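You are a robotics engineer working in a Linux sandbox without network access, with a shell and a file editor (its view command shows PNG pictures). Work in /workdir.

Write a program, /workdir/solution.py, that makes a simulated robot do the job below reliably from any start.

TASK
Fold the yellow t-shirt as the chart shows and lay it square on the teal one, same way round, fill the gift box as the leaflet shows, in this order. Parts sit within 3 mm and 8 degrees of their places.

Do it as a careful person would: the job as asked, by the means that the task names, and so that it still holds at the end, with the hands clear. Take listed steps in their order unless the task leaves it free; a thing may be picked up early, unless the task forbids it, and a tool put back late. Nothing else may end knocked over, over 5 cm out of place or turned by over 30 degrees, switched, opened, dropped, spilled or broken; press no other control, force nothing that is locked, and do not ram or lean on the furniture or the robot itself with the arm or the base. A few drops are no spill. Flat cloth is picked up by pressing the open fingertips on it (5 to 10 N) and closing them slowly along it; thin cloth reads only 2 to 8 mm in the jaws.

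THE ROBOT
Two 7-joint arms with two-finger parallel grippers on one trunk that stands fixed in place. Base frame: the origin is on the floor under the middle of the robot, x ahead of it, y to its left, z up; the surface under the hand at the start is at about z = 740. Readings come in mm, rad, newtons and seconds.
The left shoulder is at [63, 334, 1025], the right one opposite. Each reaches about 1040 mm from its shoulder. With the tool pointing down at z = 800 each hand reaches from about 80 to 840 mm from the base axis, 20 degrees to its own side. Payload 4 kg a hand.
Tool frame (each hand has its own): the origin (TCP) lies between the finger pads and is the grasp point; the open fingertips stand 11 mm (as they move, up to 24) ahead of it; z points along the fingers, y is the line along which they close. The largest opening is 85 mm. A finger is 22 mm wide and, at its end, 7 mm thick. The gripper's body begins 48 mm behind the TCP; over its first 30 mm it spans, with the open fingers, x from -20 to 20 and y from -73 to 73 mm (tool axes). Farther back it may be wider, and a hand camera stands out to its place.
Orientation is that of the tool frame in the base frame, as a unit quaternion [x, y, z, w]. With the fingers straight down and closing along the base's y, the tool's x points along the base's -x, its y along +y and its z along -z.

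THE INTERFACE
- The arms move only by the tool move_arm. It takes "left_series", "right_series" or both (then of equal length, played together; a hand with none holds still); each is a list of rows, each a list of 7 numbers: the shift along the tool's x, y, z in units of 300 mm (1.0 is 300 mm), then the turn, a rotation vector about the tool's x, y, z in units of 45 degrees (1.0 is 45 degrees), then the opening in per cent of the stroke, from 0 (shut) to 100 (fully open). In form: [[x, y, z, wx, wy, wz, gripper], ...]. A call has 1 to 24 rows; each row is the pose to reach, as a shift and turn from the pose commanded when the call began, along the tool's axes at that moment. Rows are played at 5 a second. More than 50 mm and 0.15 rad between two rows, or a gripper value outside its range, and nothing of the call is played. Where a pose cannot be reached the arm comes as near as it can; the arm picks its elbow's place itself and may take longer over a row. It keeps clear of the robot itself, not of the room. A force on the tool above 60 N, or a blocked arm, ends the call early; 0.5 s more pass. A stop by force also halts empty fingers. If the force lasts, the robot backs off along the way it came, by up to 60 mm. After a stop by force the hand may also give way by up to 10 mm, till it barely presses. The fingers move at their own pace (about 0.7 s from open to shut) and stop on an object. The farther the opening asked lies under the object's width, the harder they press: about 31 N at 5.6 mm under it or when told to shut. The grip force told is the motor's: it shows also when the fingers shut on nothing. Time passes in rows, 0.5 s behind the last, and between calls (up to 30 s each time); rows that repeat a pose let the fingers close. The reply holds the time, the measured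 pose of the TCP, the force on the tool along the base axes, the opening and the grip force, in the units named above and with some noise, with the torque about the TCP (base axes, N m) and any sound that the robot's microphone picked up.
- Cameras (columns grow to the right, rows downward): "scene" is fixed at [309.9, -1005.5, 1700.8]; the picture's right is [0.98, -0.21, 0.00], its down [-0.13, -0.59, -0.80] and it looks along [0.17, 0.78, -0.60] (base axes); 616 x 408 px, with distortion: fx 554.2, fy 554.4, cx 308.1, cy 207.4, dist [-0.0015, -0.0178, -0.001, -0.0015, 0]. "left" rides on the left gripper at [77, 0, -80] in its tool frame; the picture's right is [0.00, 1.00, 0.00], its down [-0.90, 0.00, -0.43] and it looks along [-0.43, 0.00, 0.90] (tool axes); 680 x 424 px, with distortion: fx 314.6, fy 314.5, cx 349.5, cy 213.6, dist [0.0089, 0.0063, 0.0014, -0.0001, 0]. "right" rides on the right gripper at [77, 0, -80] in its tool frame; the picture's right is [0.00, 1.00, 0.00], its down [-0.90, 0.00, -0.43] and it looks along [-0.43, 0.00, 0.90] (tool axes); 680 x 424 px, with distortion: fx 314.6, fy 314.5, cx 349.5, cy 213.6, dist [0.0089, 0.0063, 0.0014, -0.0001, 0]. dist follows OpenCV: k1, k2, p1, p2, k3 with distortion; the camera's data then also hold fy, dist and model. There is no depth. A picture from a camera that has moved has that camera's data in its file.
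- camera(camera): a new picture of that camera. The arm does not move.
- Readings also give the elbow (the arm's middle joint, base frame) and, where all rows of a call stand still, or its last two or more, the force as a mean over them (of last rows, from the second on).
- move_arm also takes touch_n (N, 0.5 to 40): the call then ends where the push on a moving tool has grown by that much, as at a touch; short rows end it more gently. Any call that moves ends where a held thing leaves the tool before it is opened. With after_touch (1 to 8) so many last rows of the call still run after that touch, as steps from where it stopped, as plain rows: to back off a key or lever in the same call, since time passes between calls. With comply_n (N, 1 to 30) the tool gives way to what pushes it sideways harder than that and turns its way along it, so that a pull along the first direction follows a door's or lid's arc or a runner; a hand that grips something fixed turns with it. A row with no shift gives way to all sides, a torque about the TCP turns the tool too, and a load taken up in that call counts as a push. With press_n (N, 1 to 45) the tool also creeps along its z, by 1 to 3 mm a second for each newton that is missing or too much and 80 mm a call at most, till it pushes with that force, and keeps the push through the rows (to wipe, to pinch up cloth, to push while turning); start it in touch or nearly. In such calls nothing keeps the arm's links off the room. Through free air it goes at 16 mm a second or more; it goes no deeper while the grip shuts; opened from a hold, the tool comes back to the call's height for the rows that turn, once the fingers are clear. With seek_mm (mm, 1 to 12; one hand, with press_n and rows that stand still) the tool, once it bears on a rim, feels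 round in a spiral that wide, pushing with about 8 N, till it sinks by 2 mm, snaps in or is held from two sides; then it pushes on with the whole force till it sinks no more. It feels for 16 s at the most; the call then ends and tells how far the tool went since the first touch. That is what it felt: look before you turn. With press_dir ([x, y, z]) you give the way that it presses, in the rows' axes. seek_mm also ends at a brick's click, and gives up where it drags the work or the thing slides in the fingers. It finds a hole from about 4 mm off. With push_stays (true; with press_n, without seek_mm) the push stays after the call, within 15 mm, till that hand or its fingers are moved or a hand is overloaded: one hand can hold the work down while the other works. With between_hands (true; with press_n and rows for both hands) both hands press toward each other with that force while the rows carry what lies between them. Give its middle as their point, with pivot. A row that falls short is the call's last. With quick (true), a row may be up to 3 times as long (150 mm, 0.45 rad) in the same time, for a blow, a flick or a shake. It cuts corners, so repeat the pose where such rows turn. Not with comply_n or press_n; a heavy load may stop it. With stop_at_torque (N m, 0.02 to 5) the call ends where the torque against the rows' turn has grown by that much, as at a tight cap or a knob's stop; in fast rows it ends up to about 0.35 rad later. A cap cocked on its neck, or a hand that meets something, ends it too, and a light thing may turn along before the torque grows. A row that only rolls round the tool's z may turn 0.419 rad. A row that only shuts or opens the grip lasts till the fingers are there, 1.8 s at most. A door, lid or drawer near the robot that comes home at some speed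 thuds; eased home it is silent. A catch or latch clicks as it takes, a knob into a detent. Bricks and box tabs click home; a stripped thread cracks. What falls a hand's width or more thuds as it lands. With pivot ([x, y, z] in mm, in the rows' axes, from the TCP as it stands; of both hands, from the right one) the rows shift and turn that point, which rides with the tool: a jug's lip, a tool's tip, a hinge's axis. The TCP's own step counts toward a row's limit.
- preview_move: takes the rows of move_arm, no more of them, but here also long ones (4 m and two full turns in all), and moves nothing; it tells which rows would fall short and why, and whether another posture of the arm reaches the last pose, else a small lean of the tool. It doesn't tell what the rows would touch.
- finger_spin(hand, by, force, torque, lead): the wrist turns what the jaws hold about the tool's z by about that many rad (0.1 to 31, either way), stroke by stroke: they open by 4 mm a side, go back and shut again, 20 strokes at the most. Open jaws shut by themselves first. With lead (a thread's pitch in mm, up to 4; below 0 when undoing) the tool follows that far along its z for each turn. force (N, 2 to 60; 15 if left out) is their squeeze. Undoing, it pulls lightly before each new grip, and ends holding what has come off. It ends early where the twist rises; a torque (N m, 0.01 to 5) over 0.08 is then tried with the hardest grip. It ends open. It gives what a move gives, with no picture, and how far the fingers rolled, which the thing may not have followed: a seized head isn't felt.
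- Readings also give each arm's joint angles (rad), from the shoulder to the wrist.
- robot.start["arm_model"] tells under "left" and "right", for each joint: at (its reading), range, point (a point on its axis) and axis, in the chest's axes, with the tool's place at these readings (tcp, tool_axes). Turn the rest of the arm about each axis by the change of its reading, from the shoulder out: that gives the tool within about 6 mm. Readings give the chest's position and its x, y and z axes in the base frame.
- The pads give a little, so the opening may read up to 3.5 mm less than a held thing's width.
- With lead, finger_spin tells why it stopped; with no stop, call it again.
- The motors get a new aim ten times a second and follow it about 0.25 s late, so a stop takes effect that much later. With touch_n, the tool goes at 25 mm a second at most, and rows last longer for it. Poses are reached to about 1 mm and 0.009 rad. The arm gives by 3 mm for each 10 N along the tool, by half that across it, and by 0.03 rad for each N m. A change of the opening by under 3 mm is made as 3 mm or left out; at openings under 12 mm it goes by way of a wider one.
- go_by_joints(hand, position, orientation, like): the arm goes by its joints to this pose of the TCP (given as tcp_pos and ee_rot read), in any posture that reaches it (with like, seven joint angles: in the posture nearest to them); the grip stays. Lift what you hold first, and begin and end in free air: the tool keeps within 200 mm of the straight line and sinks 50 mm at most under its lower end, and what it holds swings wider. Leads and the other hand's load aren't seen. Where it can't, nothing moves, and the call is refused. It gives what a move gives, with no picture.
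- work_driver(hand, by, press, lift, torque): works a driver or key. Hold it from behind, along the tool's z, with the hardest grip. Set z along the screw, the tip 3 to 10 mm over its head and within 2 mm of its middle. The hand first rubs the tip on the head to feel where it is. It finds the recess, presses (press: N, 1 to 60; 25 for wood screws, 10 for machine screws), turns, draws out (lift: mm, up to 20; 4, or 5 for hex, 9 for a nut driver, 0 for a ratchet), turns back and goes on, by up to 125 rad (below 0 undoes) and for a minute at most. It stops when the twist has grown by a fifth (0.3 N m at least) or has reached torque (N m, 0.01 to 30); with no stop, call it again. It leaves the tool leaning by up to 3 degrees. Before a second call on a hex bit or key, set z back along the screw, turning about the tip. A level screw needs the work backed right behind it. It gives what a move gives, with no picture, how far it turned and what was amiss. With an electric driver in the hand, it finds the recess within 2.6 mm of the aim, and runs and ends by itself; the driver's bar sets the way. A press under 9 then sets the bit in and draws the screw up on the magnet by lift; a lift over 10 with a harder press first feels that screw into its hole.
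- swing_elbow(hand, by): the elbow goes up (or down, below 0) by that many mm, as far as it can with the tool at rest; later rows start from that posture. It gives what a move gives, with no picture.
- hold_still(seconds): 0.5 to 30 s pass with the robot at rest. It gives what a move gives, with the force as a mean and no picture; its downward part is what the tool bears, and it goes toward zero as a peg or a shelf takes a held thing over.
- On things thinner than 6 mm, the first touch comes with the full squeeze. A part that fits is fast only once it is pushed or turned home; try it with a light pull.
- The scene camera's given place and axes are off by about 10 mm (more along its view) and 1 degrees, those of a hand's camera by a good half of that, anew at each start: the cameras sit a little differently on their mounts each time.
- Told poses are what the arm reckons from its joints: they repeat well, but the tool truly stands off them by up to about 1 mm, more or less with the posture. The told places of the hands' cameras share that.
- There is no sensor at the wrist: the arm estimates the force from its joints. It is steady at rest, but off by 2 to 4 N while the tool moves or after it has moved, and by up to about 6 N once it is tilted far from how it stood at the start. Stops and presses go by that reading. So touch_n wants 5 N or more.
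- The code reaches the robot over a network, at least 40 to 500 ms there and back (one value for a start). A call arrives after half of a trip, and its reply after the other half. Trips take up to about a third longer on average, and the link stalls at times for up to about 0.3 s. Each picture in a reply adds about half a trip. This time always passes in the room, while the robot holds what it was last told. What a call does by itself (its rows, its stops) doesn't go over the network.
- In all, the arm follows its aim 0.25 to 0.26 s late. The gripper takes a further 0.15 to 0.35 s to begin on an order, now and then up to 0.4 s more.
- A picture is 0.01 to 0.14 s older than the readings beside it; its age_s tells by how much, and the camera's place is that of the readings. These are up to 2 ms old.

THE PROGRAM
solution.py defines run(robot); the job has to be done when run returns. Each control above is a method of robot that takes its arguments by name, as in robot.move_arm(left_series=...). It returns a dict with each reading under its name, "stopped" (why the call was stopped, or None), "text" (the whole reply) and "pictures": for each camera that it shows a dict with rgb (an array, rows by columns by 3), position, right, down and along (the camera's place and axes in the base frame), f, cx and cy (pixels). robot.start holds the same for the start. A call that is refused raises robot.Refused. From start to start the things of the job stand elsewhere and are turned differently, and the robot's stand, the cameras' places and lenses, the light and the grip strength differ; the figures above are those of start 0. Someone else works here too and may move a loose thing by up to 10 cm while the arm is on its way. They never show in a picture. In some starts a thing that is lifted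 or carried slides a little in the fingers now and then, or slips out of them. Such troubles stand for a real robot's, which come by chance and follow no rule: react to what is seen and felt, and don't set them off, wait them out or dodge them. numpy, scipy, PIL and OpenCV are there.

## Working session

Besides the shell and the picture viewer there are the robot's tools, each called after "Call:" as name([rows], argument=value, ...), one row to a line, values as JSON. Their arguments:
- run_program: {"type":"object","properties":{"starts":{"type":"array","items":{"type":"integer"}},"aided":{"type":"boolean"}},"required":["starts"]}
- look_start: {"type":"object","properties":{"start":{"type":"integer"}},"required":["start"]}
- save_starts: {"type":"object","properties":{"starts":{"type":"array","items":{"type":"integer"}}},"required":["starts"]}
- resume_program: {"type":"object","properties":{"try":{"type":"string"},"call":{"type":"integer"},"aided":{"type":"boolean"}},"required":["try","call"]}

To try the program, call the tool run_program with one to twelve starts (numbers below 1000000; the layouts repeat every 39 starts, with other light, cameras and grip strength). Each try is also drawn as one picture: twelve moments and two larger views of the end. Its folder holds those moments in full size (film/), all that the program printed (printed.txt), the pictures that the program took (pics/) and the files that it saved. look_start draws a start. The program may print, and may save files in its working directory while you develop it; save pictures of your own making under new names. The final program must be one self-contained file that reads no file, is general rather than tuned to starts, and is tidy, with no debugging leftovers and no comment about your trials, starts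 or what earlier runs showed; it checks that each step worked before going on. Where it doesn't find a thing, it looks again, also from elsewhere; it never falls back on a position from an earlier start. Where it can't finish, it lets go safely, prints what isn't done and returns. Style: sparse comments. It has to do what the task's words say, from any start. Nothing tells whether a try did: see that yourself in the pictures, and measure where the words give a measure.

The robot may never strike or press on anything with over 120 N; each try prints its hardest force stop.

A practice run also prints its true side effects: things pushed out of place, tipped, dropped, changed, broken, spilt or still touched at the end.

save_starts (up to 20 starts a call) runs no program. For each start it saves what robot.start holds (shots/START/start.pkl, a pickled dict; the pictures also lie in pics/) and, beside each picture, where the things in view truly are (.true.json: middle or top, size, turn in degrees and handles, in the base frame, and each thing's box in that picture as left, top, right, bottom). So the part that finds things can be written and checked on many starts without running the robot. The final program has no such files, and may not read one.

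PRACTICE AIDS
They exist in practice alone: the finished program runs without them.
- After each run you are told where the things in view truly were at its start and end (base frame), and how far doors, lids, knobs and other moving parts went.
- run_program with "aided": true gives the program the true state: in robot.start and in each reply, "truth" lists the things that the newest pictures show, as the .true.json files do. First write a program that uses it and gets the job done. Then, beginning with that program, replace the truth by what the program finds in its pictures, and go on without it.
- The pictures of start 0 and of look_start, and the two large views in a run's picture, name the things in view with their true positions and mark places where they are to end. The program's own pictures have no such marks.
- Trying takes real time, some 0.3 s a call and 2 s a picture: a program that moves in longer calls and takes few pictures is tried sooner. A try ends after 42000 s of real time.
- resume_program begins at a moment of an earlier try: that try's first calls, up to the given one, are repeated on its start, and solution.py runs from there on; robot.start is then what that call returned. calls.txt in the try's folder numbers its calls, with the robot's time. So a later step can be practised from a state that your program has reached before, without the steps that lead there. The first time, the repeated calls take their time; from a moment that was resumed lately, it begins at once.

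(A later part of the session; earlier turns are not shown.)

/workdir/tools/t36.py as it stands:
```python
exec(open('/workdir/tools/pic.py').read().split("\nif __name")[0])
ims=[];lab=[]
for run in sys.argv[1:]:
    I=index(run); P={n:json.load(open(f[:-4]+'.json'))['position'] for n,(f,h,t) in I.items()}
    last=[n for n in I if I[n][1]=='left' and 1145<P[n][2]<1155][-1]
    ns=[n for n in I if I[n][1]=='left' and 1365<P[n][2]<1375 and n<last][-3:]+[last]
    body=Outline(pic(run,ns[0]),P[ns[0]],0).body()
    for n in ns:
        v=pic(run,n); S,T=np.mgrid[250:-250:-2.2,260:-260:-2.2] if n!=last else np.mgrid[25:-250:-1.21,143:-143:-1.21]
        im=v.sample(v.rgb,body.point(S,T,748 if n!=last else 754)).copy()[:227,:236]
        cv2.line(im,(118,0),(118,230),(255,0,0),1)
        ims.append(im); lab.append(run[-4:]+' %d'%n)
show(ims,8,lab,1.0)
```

Call:
run_program(starts=[4021,4025,4028,4031,4032,4036,4040,4042,4046,4049,4052,4054])

```text
start 4021: the program ran to its end; ended at 523 s after 333 calls; force stops 0; side effects: none; picture: runs/064_start4021/film.png
truly, at the start (base frame, mm): yellow t-shirt middle [681.0, 395.0, 761.0], its own corners (two of the hem, then the upper outer ends) [[645.0, 391.0, 750.0], [671.0, 398.0, 741.0], [704.0, 344.0, 741.0], [604.0, 455.0, 741.0]], the middle of its top edge [717.0, 443.0, 743.0], 22% lying open; small glasses case middle [520.0, 160.0, 759.0], turned -14.0 degrees; strap tin middle [481.0, -353.0, 757.0], turned 14.0 degrees; lens mist bottle middle [381.0, -183.0, 783.0], turned 155.0 degrees; sun stick middle [514.0, -136.0, 771.0], turned 111.0 degrees; wipes box middle [524.0, -195.0, 770.0], turned 111.0 degrees; gift box middle [720.0, -130.0, 754.0], turned -90.0 degrees; blue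 cloth middle [666.0, -392.0, 762.0], its own corners [[679.0, -445.0, 740.0], [778.0, -397.0, 740.0], [721.0, -446.0, 771.0], [630.0, -325.0, 740.0]], 20% lying open; folded teal t-shirt middle [717.0, -75.0, 754.0], turned -90.0 degrees
truly, at the end (base frame, mm): yellow t-shirt middle [701.0, -68.0, 776.0], its own corners (two of the hem, then the upper outer ends) [[781.0, -48.0, 773.0], [777.0, -110.0, 772.0], [742.0, -100.0, 779.0], [727.0, -70.0, 786.0]], the middle of its top edge [822.0, -32.0, 766.0], 29% lying open; small glasses case middle [778.0, -237.0, 765.0], turned -90.0 degrees; strap tin middle [680.0, -211.0, 763.0], turned 17.0 degrees; lens mist bottle middle [680.0, -268.0, 789.0], turned 130.0 degrees; sun stick middle [622.0, -205.0, 777.0], turned 178.0 degrees; wipes box middle [623.0, -262.0, 776.0], turned 90.0 degrees; blue cloth middle [666.0, -392.0, 762.0], its own corners [[679.0, -445.0, 740.0], [778.0, -397.0, 740.0], [721.0, -446.0, 771.0], [630.0, -325.0, 740.0]], 20% lying open
Done.

start 4025: the program ran to its end; ended at 644 s after 373 calls; force stops 0; side effects: none; picture: runs/064_start4025/film.png
truly, at the start (base frame, mm): yellow t-shirt middle [754.0, 327.0, 761.0], its own corners (two of the hem, then the upper outer ends) [[719.0, 330.0, 751.0], [746.0, 332.0, 741.0], [766.0, 272.0, 741.0], [691.0, 402.0, 741.0]], the middle of its top edge [800.0, 366.0, 743.0], 23% lying open; small glasses case middle [542.0, -31.0, 759.0], turned 0.0 degrees; strap tin middle [572.0, 94.0, 757.0], turned 132.0 degrees; lens mist bottle middle [469.0, -181.0, 783.0], turned -117.0 degrees; sun stick middle [552.0, -165.0, 771.0], turned -98.0 degrees; wipes box middle [443.0, -10.0, 770.0], turned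 173.0 degrees; blue cloth middle [666.0, -392.0, 762.0], its own corners [[679.0, -445.0, 740.0], [778.0, -397.0, 740.0], [721.0, -446.0, 771.0], [630.0, -325.0, 740.0]], 20% lying open; gift box middle [720.0, -130.0, 754.0], turned -90.0 degrees; folded teal t-shirt middle [717.0, -75.0, 754.0], turned -90.0 degrees
truly, at the end (base frame, mm): yellow t-shirt middle [702.0, -76.0, 777.0], its own corners (two of the hem, then the upper outer ends) [[798.0, -16.0, 770.0], [792.0, -108.0, 770.0], [735.0, -118.0, 774.0], [740.0, -103.0, 789.0]], the middle of its top edge [821.0, -66.0, 766.0], 29% lying open; small glasses case middle [778.0, -237.0, 765.0], turned -90.0 degrees; strap tin middle [680.0, -211.0, 763.0], turned 63.0 degrees; lens mist bottle middle [680.0, -268.0, 789.0], turned -136.0 degrees; sun stick middle [623.0, -206.0, 777.0], turned -11.0 degrees; wipes box middle [622.0, -262.0, 776.0], turned 90.0 degrees; blue cloth middle [666.0, -392.0, 762.0], its own corners [[679.0, -445.0, 740.0], [778.0, -397.0, 740.0], [721.0, -446.0, 771.0], [630.0, -325.0, 740.0]], 20% lying open
Done.

start 4028: the program ran to its end; ended at 1081 s after 528 calls; force stops 0; side effects: none; picture: runs/064_start4028/film.png
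truly, at the start (base frame, mm): yellow t-shirt middle [642.0, 255.0, 761.0], its own corners (two of the hem, then the upper outer ends) [[607.0, 266.0, 751.0], [635.0, 262.0, 741.0], [642.0, 199.0, 741.0], [595.0, 341.0, 741.0]], the middle of its top edge [694.0, 284.0, 743.0], 23% lying open; small glasses case middle [336.0, 40.0, 759.0], turned -170.0 degrees; strap tin middle [564.0, 59.0, 757.0], turned -154.0 degrees; lens mist bottle middle [376.0, -225.0, 783.0], turned -38.0 degrees; sun stick middle [489.0, -375.0, 771.0], turned -119.0 degrees; wipes box middle [494.0, -5.0, 770.0], turned 90.0 degrees; gift box middle [670.0, -180.0, 754.0], turned -90.0 degrees; folded teal t-shirt middle [667.0, -125.0, 754.0], turned -90.0 degrees; blue cloth middle [616.0, -442.0, 762.0], its own corners [[629.0, -495.0, 740.0], [728.0, -447.0, 740.0], [671.0, -496.0, 771.0], [580.0, -375.0, 740.0]], 20% lying open; gift box leaflet middle [901.0, -170.0, 873.0], turned -90.0 degrees
truly, at the end (base frame, mm): yellow t-shirt middle [649.0, -120.0, 777.0], its own corners (two of the hem, then the upper outer ends) [[746.0, -64.0, 774.0], [754.0, -187.0, 773.0], [663.0, -143.0, 770.0], [693.0, -84.0, 776.0]], the middle of its top edge [762.0, -121.0, 766.0], 28% lying open; small glasses case middle [728.0, -287.0, 765.0], turned 90.0 degrees; strap tin middle [631.0, -261.0, 763.0], turned 153.0 degrees; lens mist bottle middle [630.0, -318.0, 789.0], turned -56.0 degrees; sun stick middle [572.0, -255.0, 777.0], turned -23.0 degrees; wipes box middle [572.0, -312.0, 776.0], turned 90.0 degrees; blue cloth middle [616.0, -442.0, 762.0], its own corners [[629.0, -495.0, 740.0], [728.0, -447.0, 740.0], [671.0, -496.0, 771.0], [580.0, -375.0, 740.0]], 20% lying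 open
While spreading the shirt: the shirt is not in the fingers
Done.

start 4031: the program ran to its end; ended at 758 s after 463 calls; force stops 0; side effects: none; picture: runs/064_start4031/film.png
truly, at the start (base frame, mm): yellow t-shirt middle [708.0, 425.0, 761.0], its own corners (two of the hem, then the upper outer ends) [[674.0, 416.0, 750.0], [699.0, 427.0, 741.0], [739.0, 378.0, 741.0], [623.0, 473.0, 741.0]], the middle of its top edge [737.0, 478.0, 743.0], 23% lying open; small glasses case middle [420.0, -8.0, 759.0], turned 94.0 degrees; strap tin middle [419.0, -189.0, 757.0], turned -175.0 degrees; lens mist bottle middle [517.0, -170.0, 783.0], turned -118.0 degrees; sun stick middle [432.0, -122.0, 771.0], turned 3.0 degrees; wipes box middle [488.0, 141.0, 770.0], turned -170.0 degrees; folded teal t-shirt middle [717.0, -25.0, 754.0], turned -90.0 degrees; gift box middle [720.0, -80.0, 754.0], turned -90.0 degrees
truly, at the end (base frame, mm): yellow t-shirt middle [703.0, -26.0, 777.0], its own corners (two of the hem, then the upper outer ends) [[759.0, -6.0, 772.0], [766.0, -102.0, 776.0], [730.0, -60.0, 770.0], [720.0, -3.0, 773.0]], the middle of its top edge [833.0, -32.0, 766.0], 30% lying open; small glasses case middle [778.0, -188.0, 765.0], turned 90.0 degrees; strap tin middle [681.0, -162.0, 763.0], turned 163.0 degrees; lens mist bottle middle [681.0, -219.0, 789.0], turned -137.0 degrees; sun stick middle [623.0, -156.0, 777.0], turned -44.0 degrees; wipes box middle [622.0, -212.0, 776.0], turned 90.0 degrees; blue cloth middle [666.0, -342.0, 762.0], its own corners [[679.0, -395.0, 740.0], [778.0, -347.0, 740.0], [721.0, -396.0, 771.0], [630.0, -275.0, 740.0]], 20% lying open
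While clearing the table: stopped in row 13 (right hand): the held thing left the tool; the commanded pose is now the measured one
While clearing the table: stopped in row 4 (right hand): the held thing left the tool; the commanded pose is now the measured one
While filling the box: the wipes box did not go into its pocket
While filling the box: stopped in row 9 (right hand): the held thing left the tool; the commanded pose is now the measured one
While filling the box: the sun stick is not where it was seen
Done.

start 4032: the program ran to its end; ended at 508 s after 325 calls; force stops 0; side effects: none; picture: runs/064_start4032/film.png
truly, at the start (base frame, mm): yellow t-shirt middle [596.0, 487.0, 761.0], its own corners (two of the hem, then the upper outer ends) [[562.0, 500.0, 750.0], [589.0, 494.0, 741.0], [592.0, 431.0, 741.0], [556.0, 576.0, 741.0]], the middle of its top edge [650.0, 511.0, 743.0], 23% lying open; small glasses case middle [424.0, 112.0, 759.0], turned 122.0 degrees; strap tin middle [324.0, -43.0, 757.0], turned 92.0 degrees; lens mist bottle middle [471.0, -180.0, 783.0], turned -168.0 degrees; sun stick middle [480.0, -92.0, 771.0], turned -97.0 degrees; wipes box middle [490.0, 307.0, 770.0], turned 41.0 degrees; gift box middle [670.0, -30.0, 754.0], turned -90.0 degrees; blue cloth middle [616.0, -292.0, 762.0], its own corners [[629.0, -345.0, 740.0], [728.0, -297.0, 740.0], [671.0, -346.0, 771.0], [580.0, -225.0, 740.0]], 20% lying open; folded teal t-shirt middle [667.0, 25.0, 754.0], turned -90.0 degrees; gift box leaflet middle [901.0, -20.0, 873.0], turned -90.0 degrees
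truly, at the end (base frame, mm): yellow t-shirt middle [650.0, 24.0, 777.0], its own corners (two of the hem, then the upper outer ends) [[739.0, 76.0, 772.0], [729.0, -30.0, 769.0], [687.0, -10.0, 775.0], [688.0, 50.0, 772.0]], the middle of its top edge [770.0, 26.0, 766.0], 28% lying open; small glasses case middle [728.0, -138.0, 765.0], turned 90.0 degrees; strap tin middle [630.0, -112.0, 763.0], turned 44.0 degrees; lens mist bottle middle [630.0, -169.0, 789.0], turned 171.0 degrees; sun stick middle [571.0, -106.0, 777.0], turned -21.0 degrees; wipes box middle [572.0, -163.0, 776.0], turned 90.0 degrees; blue cloth middle [616.0, -292.0, 762.0], its own corners [[629.0, -345.0, 740.0], [728.0, -297.0, 740.0], [671.0, -346.0, 771.0], [580.0, -225.0, 740.0]], 20% lying open
Done.

start 4036: the program ran to its end; ended at 902 s after 446 calls; force stops 0; side effects: none; picture: runs/064_start4036/film.png
truly, at the start (base frame, mm): yellow t-shirt middle [595.0, 312.0, 761.0], its own corners (two of the hem, then the upper outer ends) [[560.0, 320.0, 750.0], [587.0, 318.0, 741.0], [601.0, 257.0, 741.0], [540.0, 393.0, 741.0]], the middle of its top edge [644.0, 346.0, 743.0], 23% lying open; small glasses case middle [408.0, -113.0, 759.0], turned -2.0 degrees; strap tin middle [334.0, -164.0, 757.0], turned -147.0 degrees; lens mist bottle middle [479.0, -352.0, 783.0], turned -122.0 degrees; sun stick middle [369.0, -301.0, 771.0], turned -170.0 degrees; wipes box middle [477.0, 102.0, 770.0], turned 132.0 degrees; gift box middle [670.0, -180.0, 754.0], turned -90.0 degrees; folded teal t-shirt middle [667.0, -125.0, 754.0], turned -90.0 degrees; blue cloth middle [616.0, -442.0, 762.0], its own corners [[629.0, -495.0, 740.0], [728.0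, -447.0, 740.0], [671.0, -496.0, 771.0], [580.0, -375.0, 740.0]], 20% lying open
truly, at the end (base frame, mm): yellow t-shirt middle [655.0, -126.0, 777.0], its own corners (two of the hem, then the upper outer ends) [[748.0, -83.0, 770.0], [753.0, -175.0, 769.0], [686.0, -170.0, 776.0], [673.0, -78.0, 774.0]], the middle of its top edge [771.0, -136.0, 766.0], 28% lying open; small glasses case middle [729.0, -287.0, 765.0], turned -90.0 degrees; strap tin middle [632.0, -262.0, 763.0], turned -179.0 degrees; lens mist bottle middle [632.0, -319.0, 789.0], turned -117.0 degrees; sun stick middle [574.0, -257.0, 777.0], turned -85.0 degrees; wipes box middle [575.0, -314.0, 776.0], turned 90.0 degrees; blue cloth middle [616.0, -442.0, 762.0], its own corners [[629.0, -495.0, 740.0], [728.0, -447.0, 740.0], [671.0, -496.0, 771.0], [580.0, -375.0, 740.0]], 20% lying open
While spreading the shirt: the lower end of the hanging shirt could not be caught
While filling the box: stopped in row 4 (right hand): the held thing left the tool; the commanded pose is now the measured one
Done.

start 4040: the program ran to its end; ended at 608 s after 360 calls; force stops 0; side effects: none; picture: runs/064_start4040/film.png
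truly, at the start (base frame, mm): yellow t-shirt middle [669.0, 393.0, 761.0], its own corners (two of the hem, then the upper outer ends) [[633.0, 396.0, 750.0], [660.0, 398.0, 741.0], [682.0, 339.0, 741.0], [604.0, 466.0, 741.0]], the middle of its top edge [713.0, 433.0, 743.0], 23% lying open; small glasses case middle [502.0, -89.0, 759.0], turned 27.0 degrees; strap tin middle [489.0, 77.0, 757.0], turned 13.0 degrees; lens mist bottle middle [565.0, -292.0, 783.0], turned -86.0 degrees; sun stick middle [480.0, -221.0, 771.0], turned 31.0 degrees; wipes box middle [758.0, 152.0, 770.0], turned -126.0 degrees
truly, at the end (base frame, mm): yellow t-shirt middle [754.0, -22.0, 778.0], its own corners (two of the hem, then the upper outer ends) [[838.0, 11.0, 773.0], [840.0, -64.0, 770.0], [786.0, -30.0, 777.0], [783.0, 26.0, 781.0]], the middle of its top edge [874.0, -34.0, 766.0], 28% lying open; small glasses case middle [828.0, -187.0, 765.0], turned -90.0 degrees; strap tin middle [730.0, -161.0, 763.0], turned -30.0 degrees; lens mist bottle middle [730.0, -218.0, 789.0], turned -91.0 degrees; sun stick middle [672.0, -155.0, 777.0], turned 106.0 degrees; wipes box middle [672.0, -212.0, 776.0], turned -90.0 degrees
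Done.

start 4042: the program ran to its end; ended at 508 s after 314 calls; force stops 0; side effects: none; picture: runs/064_start4042/film.png
truly, at the start (base frame, mm): yellow t-shirt middle [724.0, 265.0, 761.0], its own corners (two of the hem, then the upper outer ends) [[690.0, 274.0, 750.0], [717.0, 272.0, 741.0], [727.0, 209.0, 741.0], [674.0, 349.0, 741.0]], the middle of its top edge [776.0, 296.0, 743.0], 23% lying open; small glasses case middle [413.0, -37.0, 759.0], turned -40.0 degrees; strap tin middle [513.0, -250.0, 757.0], turned -79.0 degrees; lens mist bottle middle [548.0, -415.0, 783.0], turned -48.0 degrees; sun stick middle [541.0, -192.0, 771.0], turned 50.0 degrees; wipes box middle [515.0, -137.0, 770.0], turned 117.0 degrees; folded teal t-shirt middle [717.0, -175.0, 754.0], turned -90.0 degrees; gift box middle [720.0, -230.0, 754.0], turned -90.0 degrees; blue cloth middle [666.0, -492.0, 762.0], its own corners [[679.0, -545.0, 740.0], [778.0, -497.0, 740.0], [721.0, -546.0, 771.0], [630.0, -425.0, 740.0]], 20% lying open
truly, at the end (base frame, mm): yellow t-shirt middle [695.0, -174.0, 777.0], its own corners (two of the hem, then the upper outer ends) [[791.0, -139.0, 774.0], [791.0, -205.0, 769.0], [733.0, -226.0, 780.0], [685.0, -148.0, 774.0]], the middle of its top edge [811.0, -174.0, 766.0], 28% lying open; small glasses case middle [780.0, -337.0, 765.0], turned -90.0 degrees; strap tin middle [682.0, -311.0, 763.0], turned -104.0 degrees; lens mist bottle middle [681.0, -369.0, 789.0], turned -53.0 degrees; sun stick middle [623.0, -306.0, 777.0], turned 124.0 degrees; wipes box middle [623.0, -362.0, 776.0], turned 90.0 degrees; blue cloth middle [666.0, -492.0, 762.0], its own corners [[679.0, -545.0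, 740.0], [778.0, -497.0, 740.0], [721.0, -546.0, 771.0], [630.0, -425.0, 740.0]], 20% lying open
Done.

start 4046: the program ran to its end; ended at 673 s after 376 calls; force stops 0; side effects: none; picture: runs/064_start4046/film.png
truly, at the start (base frame, mm): yellow t-shirt middle [695.0, 474.0, 761.0], its own corners (two of the hem, then the upper outer ends) [[660.0, 463.0, 751.0], [685.0, 475.0, 741.0], [727.0, 428.0, 741.0], [608.0, 519.0, 741.0]], the middle of its top edge [722.0, 527.0, 743.0], 22% lying open; small glasses case middle [542.0, 70.0, 759.0], turned 2.0 degrees; strap tin middle [495.0, -226.0, 757.0], turned 71.0 degrees; lens mist bottle middle [533.0, -100.0, 783.0], turned 115.0 degrees; sun stick middle [453.0, 13.0, 771.0], turned -19.0 degrees; wipes box middle [535.0, 233.0, 770.0], turned 14.0 degrees; blue cloth middle [666.0, -292.0, 762.0], its own corners [[679.0, -345.0, 740.0], [778.0, -297.0, 740.0], [721.0, -346.0, 771.0], [630.0, -225.0, 740.0]], 20% lying open; gift box middle [720.0, -30.0, 754.0], turned -90.0 degrees; folded teal t-shirt middle [717.0, 25.0, 754.0], turned -90.0 degrees
truly, at the end (base frame, mm): yellow t-shirt middle [701.0, 31.0, 777.0], its own corners (two of the hem, then the upper outer ends) [[783.0, 69.0, 769.0], [772.0, -18.0, 773.0], [716.0, -6.0, 773.0], [762.0, 50.0, 775.0]], the middle of its top edge [824.0, 48.0, 766.0], 30% lying open; small glasses case middle [777.0, -138.0, 765.0], turned -90.0 degrees; strap tin middle [680.0, -112.0, 763.0], turned 58.0 degrees; lens mist bottle middle [679.0, -168.0, 789.0], turned 104.0 degrees; sun stick middle [621.0, -106.0, 777.0], turned 28.0 degrees; wipes box middle [623.0, -162.0, 776.0], turned 90.0 degrees
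While filling the box: the sun stick did not go into its pocket
Done.

start 4049: the program ran to its end; ended at 525 s after 338 calls; force stops 0; side effects: none; picture: runs/064_start4049/film.png
truly, at the start (base frame, mm): yellow t-shirt middle [692.0, 400.0, 761.0], its own corners (two of the hem, then the upper outer ends) [[656.0, 396.0, 750.0], [683.0, 404.0, 741.0], [716.0, 350.0, 741.0], [613.0, 459.0, 741.0]], the middle of its top edge [727.0, 449.0, 743.0], 23% lying open; small glasses case middle [375.0, 147.0, 759.0], turned 171.0 degrees; strap tin middle [378.0, -209.0, 757.0], turned 168.0 degrees; lens mist bottle middle [411.0, 23.0, 783.0], turned -63.0 degrees; sun stick middle [468.0, -314.0, 771.0], turned -119.0 degrees; wipes box middle [425.0, -115.0, 770.0], turned -163.0 degrees; blue cloth middle [616.0, -342.0, 762.0], its own corners [[629.0, -395.0, 740.0], [728.0, -347.0, 740.0], [671.0, -396.0, 771.0], [580.0, -275.0, 740.0]], 20% lying open; gift box middle [670.0, -80.0, 754.0], turned -90.0 degrees; folded teal t-shirt middle [667.0, -25.0, 754.0], turned -90.0 degrees; gift box leaflet middle [901.0, -70.0, 873.0], turned -90.0 degrees
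truly, at the end (base frame, mm): yellow t-shirt middle [656.0, -28.0, 777.0], its own corners (two of the hem, then the upper outer ends) [[748.0, 7.0, 775.0], [754.0, -85.0, 769.0], [657.0, -57.0, 772.0], [692.0, 19.0, 775.0]], the middle of its top edge [772.0, -46.0, 766.0], 27% lying open; small glasses case middle [729.0, -186.0, 765.0], turned 90.0 degrees; strap tin middle [630.0, -161.0, 763.0], turned 154.0 degrees; lens mist bottle middle [630.0, -218.0, 789.0], turned -108.0 degrees; sun stick middle [572.0, -155.0, 777.0], turned -31.0 degrees; wipes box middle [572.0, -211.0, 776.0], turned 90.0 degrees; blue cloth middle [616.0, -342.0, 762.0], its own corners [[629.0, -395.0, 740.0], [728.0, -347.0, 740.0], [671.0, -396.0, 771.0], [580.0, -275.0, 740.0]], 20% lying open
Done.

start 4052: the program ran to its end; ended at 562 s after 337 calls; force stops 0; side effects: none; picture: runs/064_start4052/film.png
truly, at the start (base frame, mm): yellow t-shirt middle [692.0, 185.0, 761.0], its own corners (two of the hem, then the upper outer ends) [[657.0, 185.0, 750.0], [684.0, 190.0, 741.0], [710.0, 132.0, 741.0], [622.0, 254.0, 741.0]], the middle of its top edge [734.0, 229.0, 743.0], 22% lying open; small glasses case middle [432.0, -98.0, 759.0], turned 173.0 degrees; strap tin middle [462.0, -217.0, 757.0], turned 2.0 degrees; lens mist bottle middle [554.0, 11.0, 783.0], turned 62.0 degrees; sun stick middle [402.0, -246.0, 771.0], turned 160.0 degrees; wipes box middle [460.0, -315.0, 770.0], turned -124.0 degrees; gift box middle [670.0, -280.0, 754.0], turned -90.0 degrees; folded teal t-shirt middle [667.0, -225.0, 754.0], turned -90.0 degrees; blue cloth middle [616.0, -542.0, 762.0], its own corners [[629.0, -595.0, 740.0], [728.0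, -547.0, 740.0], [671.0, -596.0, 771.0], [580.0, -475.0, 740.0]], 20% lying open
truly, at the end (base frame, mm): yellow t-shirt middle [660.0, -217.0, 776.0], its own corners (two of the hem, then the upper outer ends) [[750.0, -164.0, 776.0], [755.0, -261.0, 769.0], [710.0, -238.0, 776.0], [625.0, -169.0, 774.0]], the middle of its top edge [780.0, -200.0, 766.0], 29% lying open; small glasses case middle [729.0, -388.0, 765.0], turned 90.0 degrees; strap tin middle [632.0, -363.0, 763.0], turned -29.0 degrees; lens mist bottle middle [632.0, -419.0, 789.0], turned 27.0 degrees; sun stick middle [574.0, -357.0, 777.0], turned -124.0 degrees; wipes box middle [574.0, -413.0, 776.0], turned -90.0 degrees; blue cloth middle [616.0, -542.0, 762.0], its own corners [[629.0, -595.0, 740.0], [728.0, -547.0, 740.0], [671.0, -596.0, 771.0], [580.0, -475.0, 740.0]], 20% lying open
Done.

start 4054: the program ran to its end; ended at 678 s after 359 calls; force stops 0; side effects: none; picture: runs/064_start4054/film.png
truly, at the start (base frame, mm): yellow t-shirt middle [708.0, 205.0, 761.0], its own corners (two of the hem, then the upper outer ends) [[673.0, 196.0, 750.0], [698.0, 207.0, 741.0], [738.0, 158.0, 741.0], [623.0, 254.0, 741.0]], the middle of its top edge [737.0, 258.0, 743.0], 23% lying open; small glasses case middle [442.0, -67.0, 759.0], turned -36.0 degrees; strap tin middle [316.0, -111.0, 757.0], turned -20.0 degrees; lens mist bottle middle [573.0, -468.0, 783.0], turned -99.0 degrees; sun stick middle [700.0, 28.0, 771.0], turned -47.0 degrees; wipes box middle [480.0, 76.0, 770.0], turned 73.0 degrees; gift box middle [720.0, -180.0, 754.0], turned -90.0 degrees; folded teal t-shirt middle [717.0, -125.0, 754.0], turned -90.0 degrees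; blue cloth middle [666.0, -442.0, 762.0], its own corners [[679.0, -495.0, 740.0], [778.0, -447.0, 740.0], [721.0, -496.0, 771.0], [630.0, -375.0, 740.0]], 20% lying open
truly, at the end (base frame, mm): yellow t-shirt middle [699.0, -118.0, 777.0], its own corners (two of the hem, then the upper outer ends) [[784.0, -84.0, 773.0], [792.0, -213.0, 778.0], [733.0, -72.0, 773.0], [753.0, -81.0, 785.0]], the middle of its top edge [816.0, -109.0, 766.0], 29% lying open; small glasses case middle [778.0, -287.0, 765.0], turned -90.0 degrees; strap tin middle [681.0, -261.0, 763.0], turned -60.0 degrees; lens mist bottle middle [680.0, -318.0, 789.0], turned -84.0 degrees; sun stick middle [623.0, -255.0, 777.0], turned 90.0 degrees; wipes box middle [622.0, -311.0, 776.0], turned 90.0 degrees; blue cloth middle [666.0, -442.0, 762.0], its own corners [[679.0, -495.0, 740.0], [778.0, -447.0, 740.0], [721.0, -496.0, 771.0], [630.0, -375.0, 740.0]], 20% lying open
Done.
```

```bash
cd /workdir; cp data/skew.pkl data/skew_old.pkl; python3 tools/t61.py 064; cp data/skew.pkl data/skew_064.pkl; rm -f view/a.png; python3 tools/final2.py 064
```

```text
064 4021 box 718 -131 line 240 yaw 1.4 | ds 1 gm 4.2 gw 140 len 218 | pmid [ 2.5  8.  11. ] | fmid [ 5.   6.5 16.5] print 22 ang 14.5 near -10 [14, 14] (147, 183)
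064 4025 box 719 -129 line 239 yaw 1.2 | ds -1 gm 7.1 gw 130 len 211 | pmid [ 5.5 -0.5 -0.5] | fmid [0.  2.5 3.5] print 1 ang 6.5 near -5 [14, 14] (197, 234)
064 4028 box 671 -178 line 247 yaw 1.3 | ds 5 gm -0.1 gw 133 len 222 | pmid [-1.5  0.5  0.5] | fmid [1.5 6.5 5. ] print 5 ang -0.5 near -5 [14, 14] (334, 370)
064 4031 box 719 -79 line 291 yaw -0.6 | ds 1 gm 3.4 gw 129 len 218 | pmid [2.  1.5 1. ] | fmid [ 2.  -5.5  1. ] print -7 ang -1.8 near 2 [14, 14] (186, 223)
064 4032 box 668 -34 line 336 yaw -0.9 | ds -2 gm 2.9 gw 135 len 216 | pmid [1.5 2.5 3.5] | fmid [4.  2.5 6.5] print 5 ang 1.7 near 0 [14, 14] (156, 193)
064 4036 box 669 -180 line 248 yaw -1.2 | ds 4 gm 3.1 gw 128 len 215 | pmid [3.  3.5 3.5] | fmid [-1.  -2.  -1.5] print -11 ang -1.5 near -1 [14, 14] (253, 290)
064 4040 box 769 -79 line 297 yaw -2.6 | ds 12 gm 5.0 gw 132 len 217 | pmid [4.5 6.  6. ] | fmid [ 0.5 -1.  -0.5] print -10 ang -2.4 near 1 [14, 14] (192, 228)
064 4042 box 717 -229 line 237 yaw -0.8 | ds 10 gm 2.8 gw 125 len 218 | pmid [ 0.5 -0.5 -0.5] | fmid [0.5 0.  0. ] print -0 ang 1.5 near -3 [14, 14] (143, 179)
064 4046 box 720 -30 line 337 yaw -1.1 | ds 3 gm 3.1 gw 139 len 217 | pmid [2.  5.  8.5] | fmid [ 3.  12.5 17. ] print 13 ang 6.2 near -6 [14, 14] (159, 195)
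064 4049 box 672 -79 line 293 yaw -2.2 | ds 3 gm 0.6 gw 131 len 218 | pmid [-0.5  0.5  2. ] | fmid [-0.5 -4.  -6.5] print -11 ang -7.9 near 0 [14, 14] (156, 193)
064 4052 box 671 -278 line 201 yaw -1.1 | ds 3 gm 3.4 gw 133 len 211 | pmid [1.5 2.  4.5] | fmid [-1.5  9.5 15.5] print 6 ang 7.2 near -8 [14, 14] (155, 192)
064 4054 box 718 -179 line 248 yaw -0.8 | ds 6 gm 2.8 gw 128 len 217 | pmid [1.5 1.5 2.5] | fmid [ 0.5 -6.  -6.5] print 4 ang 0.8 near -2 [14, 14] (172, 209)
064_start4021 1 L [94, 101, 99, 100, 101] R [-84, -81, -86, -87, -64] near [-119, -119, -109] far [92, 112, 53] box [-120.  -88.] [114. 101.] size [234. 189.] over 6.5
064_start4025 1 L [88, 91, 98, 106, 105] R [-88, -90, -93, -100, -99] near [-116, -118, -111] far [94, 98, 100] box [-119. -100.] [112. 106.] size [231. 206.] over 17.0
064_start4028 2 L [89, 93, 93, 101, 91] R [-86, -85, -90, -92, -93] near [-121, -122, -116] far [89, 86, 88] box [-122.  -94.] [ 97. 101.] size [219. 195.] over 17.5
064_start4031 1 L [88, 88, 90, 92, 89] R [-84, -95, -101, -94, -87] near [-117, -121, -119] far [107, 108, 113] box [-122. -103.] [122.  92.] size [244. 195.] over 15.0
064_start4032 1 L [90, 93, 96, 99, 100] R [-82, -86, -91, -88, -86] near [-119, -123, -119] far [96, 95, 92] box [-123.  -91.] [106. 100.] size [229. 191.] over 8.5
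064_start4036 1 L [84, 83, 85, 88, 85] R [-86, -84, -89, -92, -90] near [-116, -120, -115] far [96, 95, 101] box [-120.  -92.] [108.  88.] size [228. 180.] over 9.0
064_start4040 1 L [88, 90, 92, 94, 91] R [-87, -89, -94, -94, -94] near [-115, -119, -116] far [99, 100, 102] box [-119.  -95.] [113.  94.] size [232. 189.] over 4.5
064_start4042 1 L [84, 88, 92, 96, 93] R [-83, -88, -92, -95, -94] near [-123, -124, -120] far [85, 87, 87] box [-124.  -95.] [100.  97.] size [224. 192.] over 14.5
064_start4046 1 L [93, 100, 107, 112, 116] R [-87, -84, -82, -82, -76] near [-121, -125, -115] far [103, 102, 95] box [-125.  -93.] [115. 118.] size [240. 211.] over 23.5
064_start4049 1 L [85, 84, 84, 87, 83] R [-86, -89, -92, -97, -99] near [-111, -115, -111] far [102, 102, 100] box [-116.  -99.] [111.  87.] size [227. 186.] over 7.5
064_start4052 1 L [84, 95, 103, 110, 115] R [-87, -84, -84, -83, -80] near [-116, -114, -108] far [94, 108, 104] box [-116.  -88.] [123. 115.] size [239. 203.] over 20.5
064_start4054 2 L [90, 94, 99, 104, 103] R [-85, -92, -89, -93, -94] near [-120, -124, -114] far [100, 95, 95] box [-125.  -99.] [110. 106.] size [235. 205.] over 16.0
```

View /workdir/view/a.png

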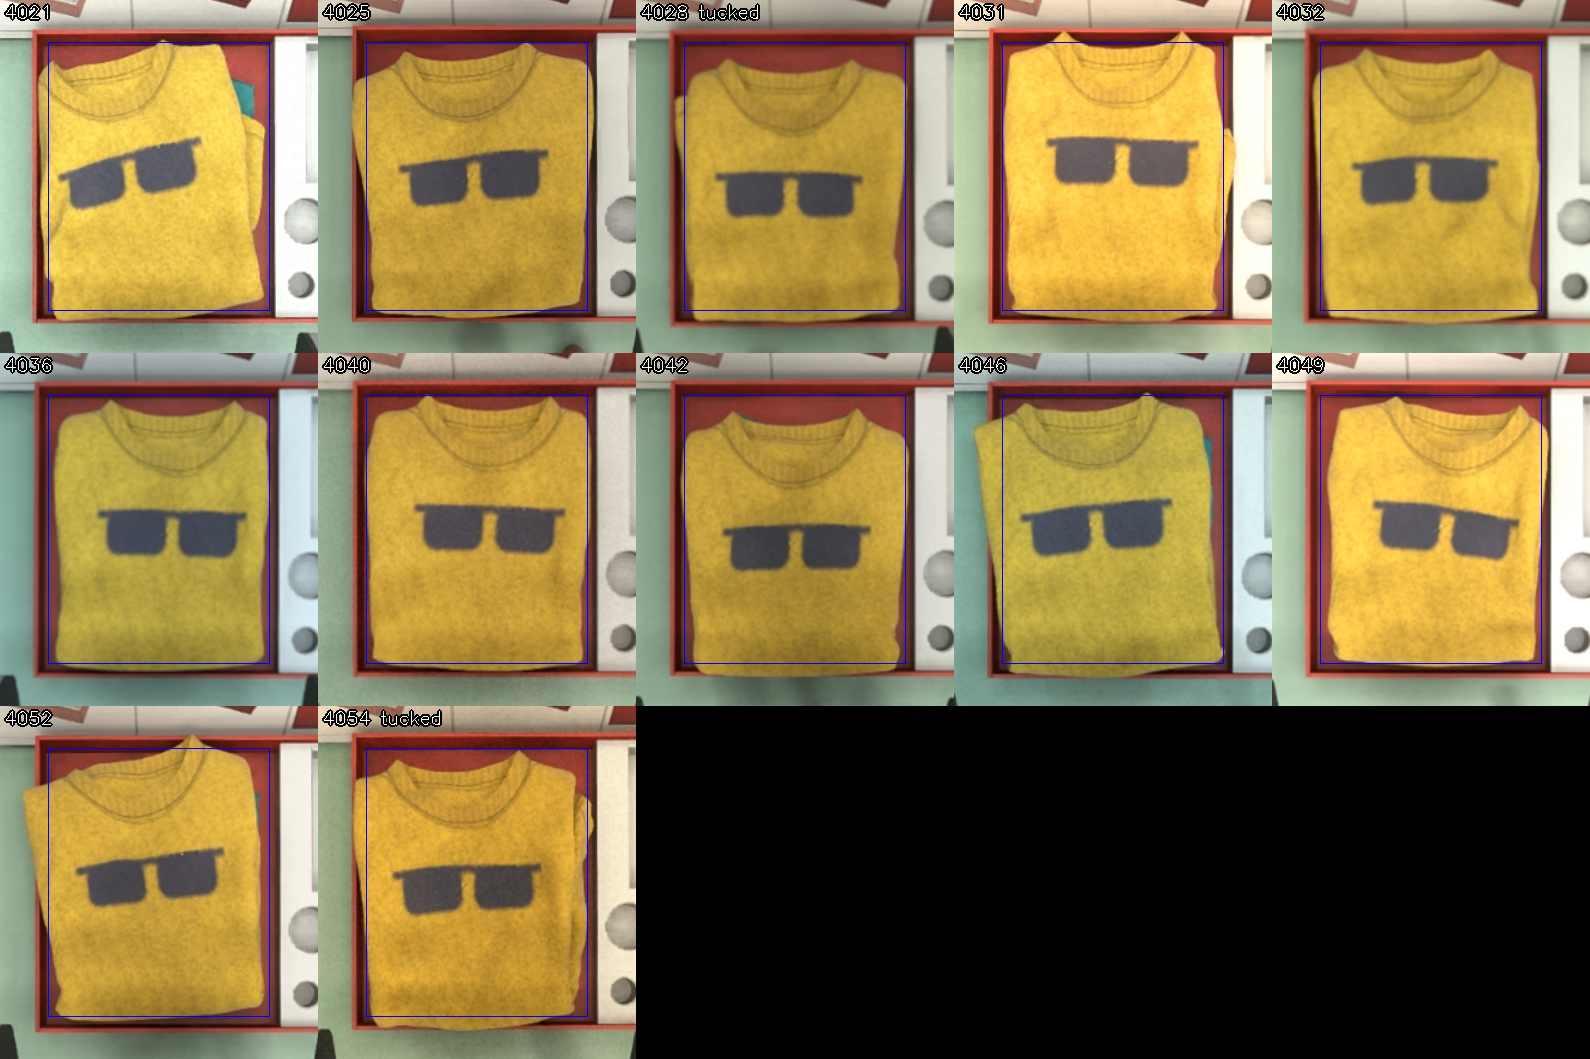

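```bash
cd /workdir; rm -f view/a.png; python3 tools/t36.py 064_start4021 064_start4046 064_start4052 064_start4049; cp view/a.png view/b.png; rm view/a.png; python3 tools/pic.py 064_start4021 3 0.8 147-183; sed -n 146,184p runs/064_start4021/calls.txt | tr '\n' ';'; ls runs/064_start4021/film; grep -l "take_off_box" runs/*/log.txt; grep -l "square on the teal" runs/*/printed.txt; grep -H "   hang" runs/*/log.txt | cut -c1-200 | tail -40
```

```text
146 261.4 s move_arm;147 261.5 s camera;148 262.0 s preview_move;149 265.2 s move_arm;150 265.3 s camera;151 265.5 s camera;152 266.8 s move_arm;153 269.1 s move_arm;154 269.9 s move_arm;155 271.3 s move_arm;156 273.1 s move_arm;157 275.9 s move_arm;158 277.9 s move_arm;159 279.8 s move_arm;160 281.6 s move_arm;161 282.9 s move_arm;162 284.1 s move_arm;163 285.2 s move_arm;164 288.8 s move_arm;165 291.5 s move_arm;166 292.3 s move_arm;167 293.9 s move_arm;168 294.9 s move_arm;169 296.5 s move_arm;170 297.5 s move_arm;171 299.1 s move_arm;172 300.3 s move_arm;173 301.9 s move_arm;174 303.6 s move_arm;175 306.0 s move_arm;176 307.2 s move_arm;177 308.8 s move_arm;178 310.0 s move_arm;179 311.6 s move_arm;180 313.3 s move_arm;181 314.9 s move_arm;182 316.8 s move_arm;183 316.9 s camera;184 321.1 s move_arm;00_0s.png
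01_36s.png
02_54s.png
03_80s.png
04_117s.png
05_152s.png
06_188s.png
07_239s.png
08_297s.png
09_367s.png
10_436s.png
11_523s.png
runs/039_start54/log.txt
runs/027_start12/log.txt:   hang [[226, 238, 1220], [225, -50, 1214], [211, -97, 872], [234, 258, 870], [209, 88, 811]] 1234.0 0.17
runs/027_start12/log.txt:   hang [[650, -294, 873], [629, -434, 861], [647, -403, 911], [657, -278, 944], [684, -331, 854]] 1072.0 0.11
runs/027_start12/log.txt:   hang [[792, -295, 810], [761, -432, 794], [785, -403, 843], [796, -279, 881], [820, -328, 793]] 1006.0 0.11
runs/027_start12/log.txt:   hang [[735, -291, 770], [728, -429, 767], [717, -396, 767], [690, -280, 774], [784, -337, 765]] 816.0 0.28
runs/027_start15/log.txt:   hang [[231, 461, 1221], [244, 195, 1212], [175, 163, 898], [203, 532, 900], [213, 300, 830]] 1234.0 0.14
runs/027_start15/log.txt:   hang [[644, 112, 866], [641, -33, 865], [662, -4, 945], [653, 122, 956], [682, 20, 875]] 1082.0 0.09
runs/027_start15/log.txt:   hang [[792, 102, 799], [785, -35, 799], [801, -6, 880], [793, 117, 888], [824, 19, 812]] 1018.0 0.09
runs/027_start15/log.txt:   hang [[743, 105, 770], [744, -35, 766], [690, -9, 779], [674, 117, 792], [755, 15, 767]] 816.0 0.24
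runs/027_start3/log.txt:   hang [[281, 386, 1211], [279, 104, 1224], [295, 54, 878], [279, 476, 905], [257, 252, 814]] 1235.0 0.16
runs/027_start3/log.txt:   hang [[703, -101, 857], [684, -224, 856], [708, -206, 964], [696, -117, 945], [712, -192, 843]] 1068.0 0.09
runs/027_start3/log.txt:   hang [[831, -110, 790], [840, -223, 790], [849, -205, 900], [830, -123, 876], [868, -191, 782]] 1002.0 0.09
runs/027_start3/log.txt:   hang [[794, -98, 777], [797, -229, 769], [714, -208, 781], [740, -123, 778], [833, -194, 764]] 816.0 0.28
runs/027_start5/log.txt:   hang [[334, 329, 1220], [332, 55, 1222], [348, 11, 882], [316, 414, 896], [318, 179, 817]] 1233.0 0.14
runs/027_start5/log.txt:   hang [[751, -191, 856], [755, -268, 858], [760, -263, 928], [762, -163, 924], [799, -234, 854]] 1071.0 0.09
runs/027_start5/log.txt:   hang [[878, -193, 790], [883, -266, 792], [891, -262, 863], [895, -165, 854], [923, -233, 791]] 1006.0 0.09
runs/027_start5/log.txt:   hang [[855, -189, 769], [838, -271, 776], [800, -268, 775], [794, -167, 782], [876, -240, 766]] 817.0 0.25
runs/030_start0/log.txt:   hang [[812, -32, 793], [811, -116, 813], [819, -144, 886], [827, -94, 898], [845, -73, 789]] 1010.0 0.08
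runs/030_start12/log.txt:   hang [[780, -290, 786], [775, -362, 785], [765, -339, 850], [793, -361, 857], [808, -323, 781]] 996.0 0.09
runs/033_start29/log.txt:   hang [[825, 53, 789], [833, -7, 798], [824, -4, 867], [828, 51, 844], [861, 46, 786]] 1005.0 0.08
runs/033_start41/log.txt:   hang [[863, -85, 784], [854, -155, 792], [874, -186, 866], [864, -128, 902], [888, -112, 797]] 1002.0 0.09
runs/033_start46/log.txt:   hang [[757, -95, 792], [767, -153, 797], [775, -152, 864], [772, -107, 850], [787, -123, 777]] 1000.0 0.08
runs/033_start48/log.txt:   hang [[818, 16, 795], [818, -60, 793], [820, -60, 860], [839, 29, 846], [850, -30, 778]] 1002.0 0.09
runs/033_start62/log.txt:   hang [[862, -5, 804], [855, -54, 793], [869, -56, 891], [868, 57, 901], [891, -31, 795]] 1012.0 0.08
runs/033_start74/log.txt:   hang [[781, -182, 786], [768, -249, 794], [780, -271, 850], [771, -216, 876], [803, -210, 787]] 1000.0 0.08
runs/034_start44/log.txt:   hang [[885, -182, 790], [885, -260, 794], [884, -272, 854], [876, -154, 865], [910, -215, 780]] 997.0 0.09
runs/034_start54/log.txt:   hang [[785, 60, 803], [786, -7, 799], [785, -14, 891], [782, 96, 875], [814, 17, 782]] 1006.0 0.08
runs/034_start61/log.txt:   hang [[832, -28, 801], [828, -118, 812], [828, -120, 864], [839, -55, 909], [857, -71, 781]] 1009.0 0.09
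runs/034_start63/log.txt:   hang [[890, -80, 799], [879, -157, 793], [874, -155, 875], [897, -98, 838], [906, -126, 778]] 1000.0 0.09
runs/034_start67/log.txt:   hang [[876, -99, 795], [884, -163, 795], [880, -144, 884], [887, -62, 850], [909, -123, 781]] 1000.0 0.09
runs/034_start68/log.txt:   hang [[641, 132, 811], [696, -10, 868], [699, 28, 869], [674, 79, 899], [695, 111, 794]] 1036.0 0.1
runs/042_start112/log.txt:   hang [[883, -89, 803], [881, -154, 810], [894, -170, 840], [886, -96, 873], [911, -132, 774]] 1000.0 0.08
runs/042_start79/log.txt:   hang [[791, -22, 790], [790, -112, 785], [788, -129, 842], [793, -75, 839], [816, -62, 769]] 991.0 0.09
runs/042_start81/log.txt:   hang [[841, -144, 787], [836, -241, 778], [841, -221, 881], [849, -135, 897], [864, -182, 779]] 997.0 0.09
runs/042_start88/log.txt:   hang [[851, 2, 785], [852, -59, 785], [843, -61, 861], [828, -24, 877], [871, -18, 777]] 994.0 0.08
runs/042_start91/log.txt:   hang [[886, -98, 803], [876, -164, 806], [875, -144, 840], [885, -69, 883], [919, -129, 774]] 1001.0 0.09
runs/042_start94/log.txt:   hang [[790, 14, 806], [794, -62, 810], [806, -54, 857], [795, 4, 845], [819, -12, 774]] 1007.0 0.08
runs/056_start1040/log.txt:   hang [[787, -84, 783], [790, -163, 792], [792, -163, 902], [800, -54, 835], [813, -139, 768]] 993.0 0.09
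runs/058_start1040/log.txt:   hang [[788, -55, 792], [790, -193, 820], [796, -198, 871], [784, -77, 866], [818, -132, 772]] 997.0 0.1
runs/059_start1040/log.txt:   hang [[795, -62, 793], [783, -182, 783], [791, -176, 870], [789, -73, 884], [814, -129, 769]] 993.0 0.08
```

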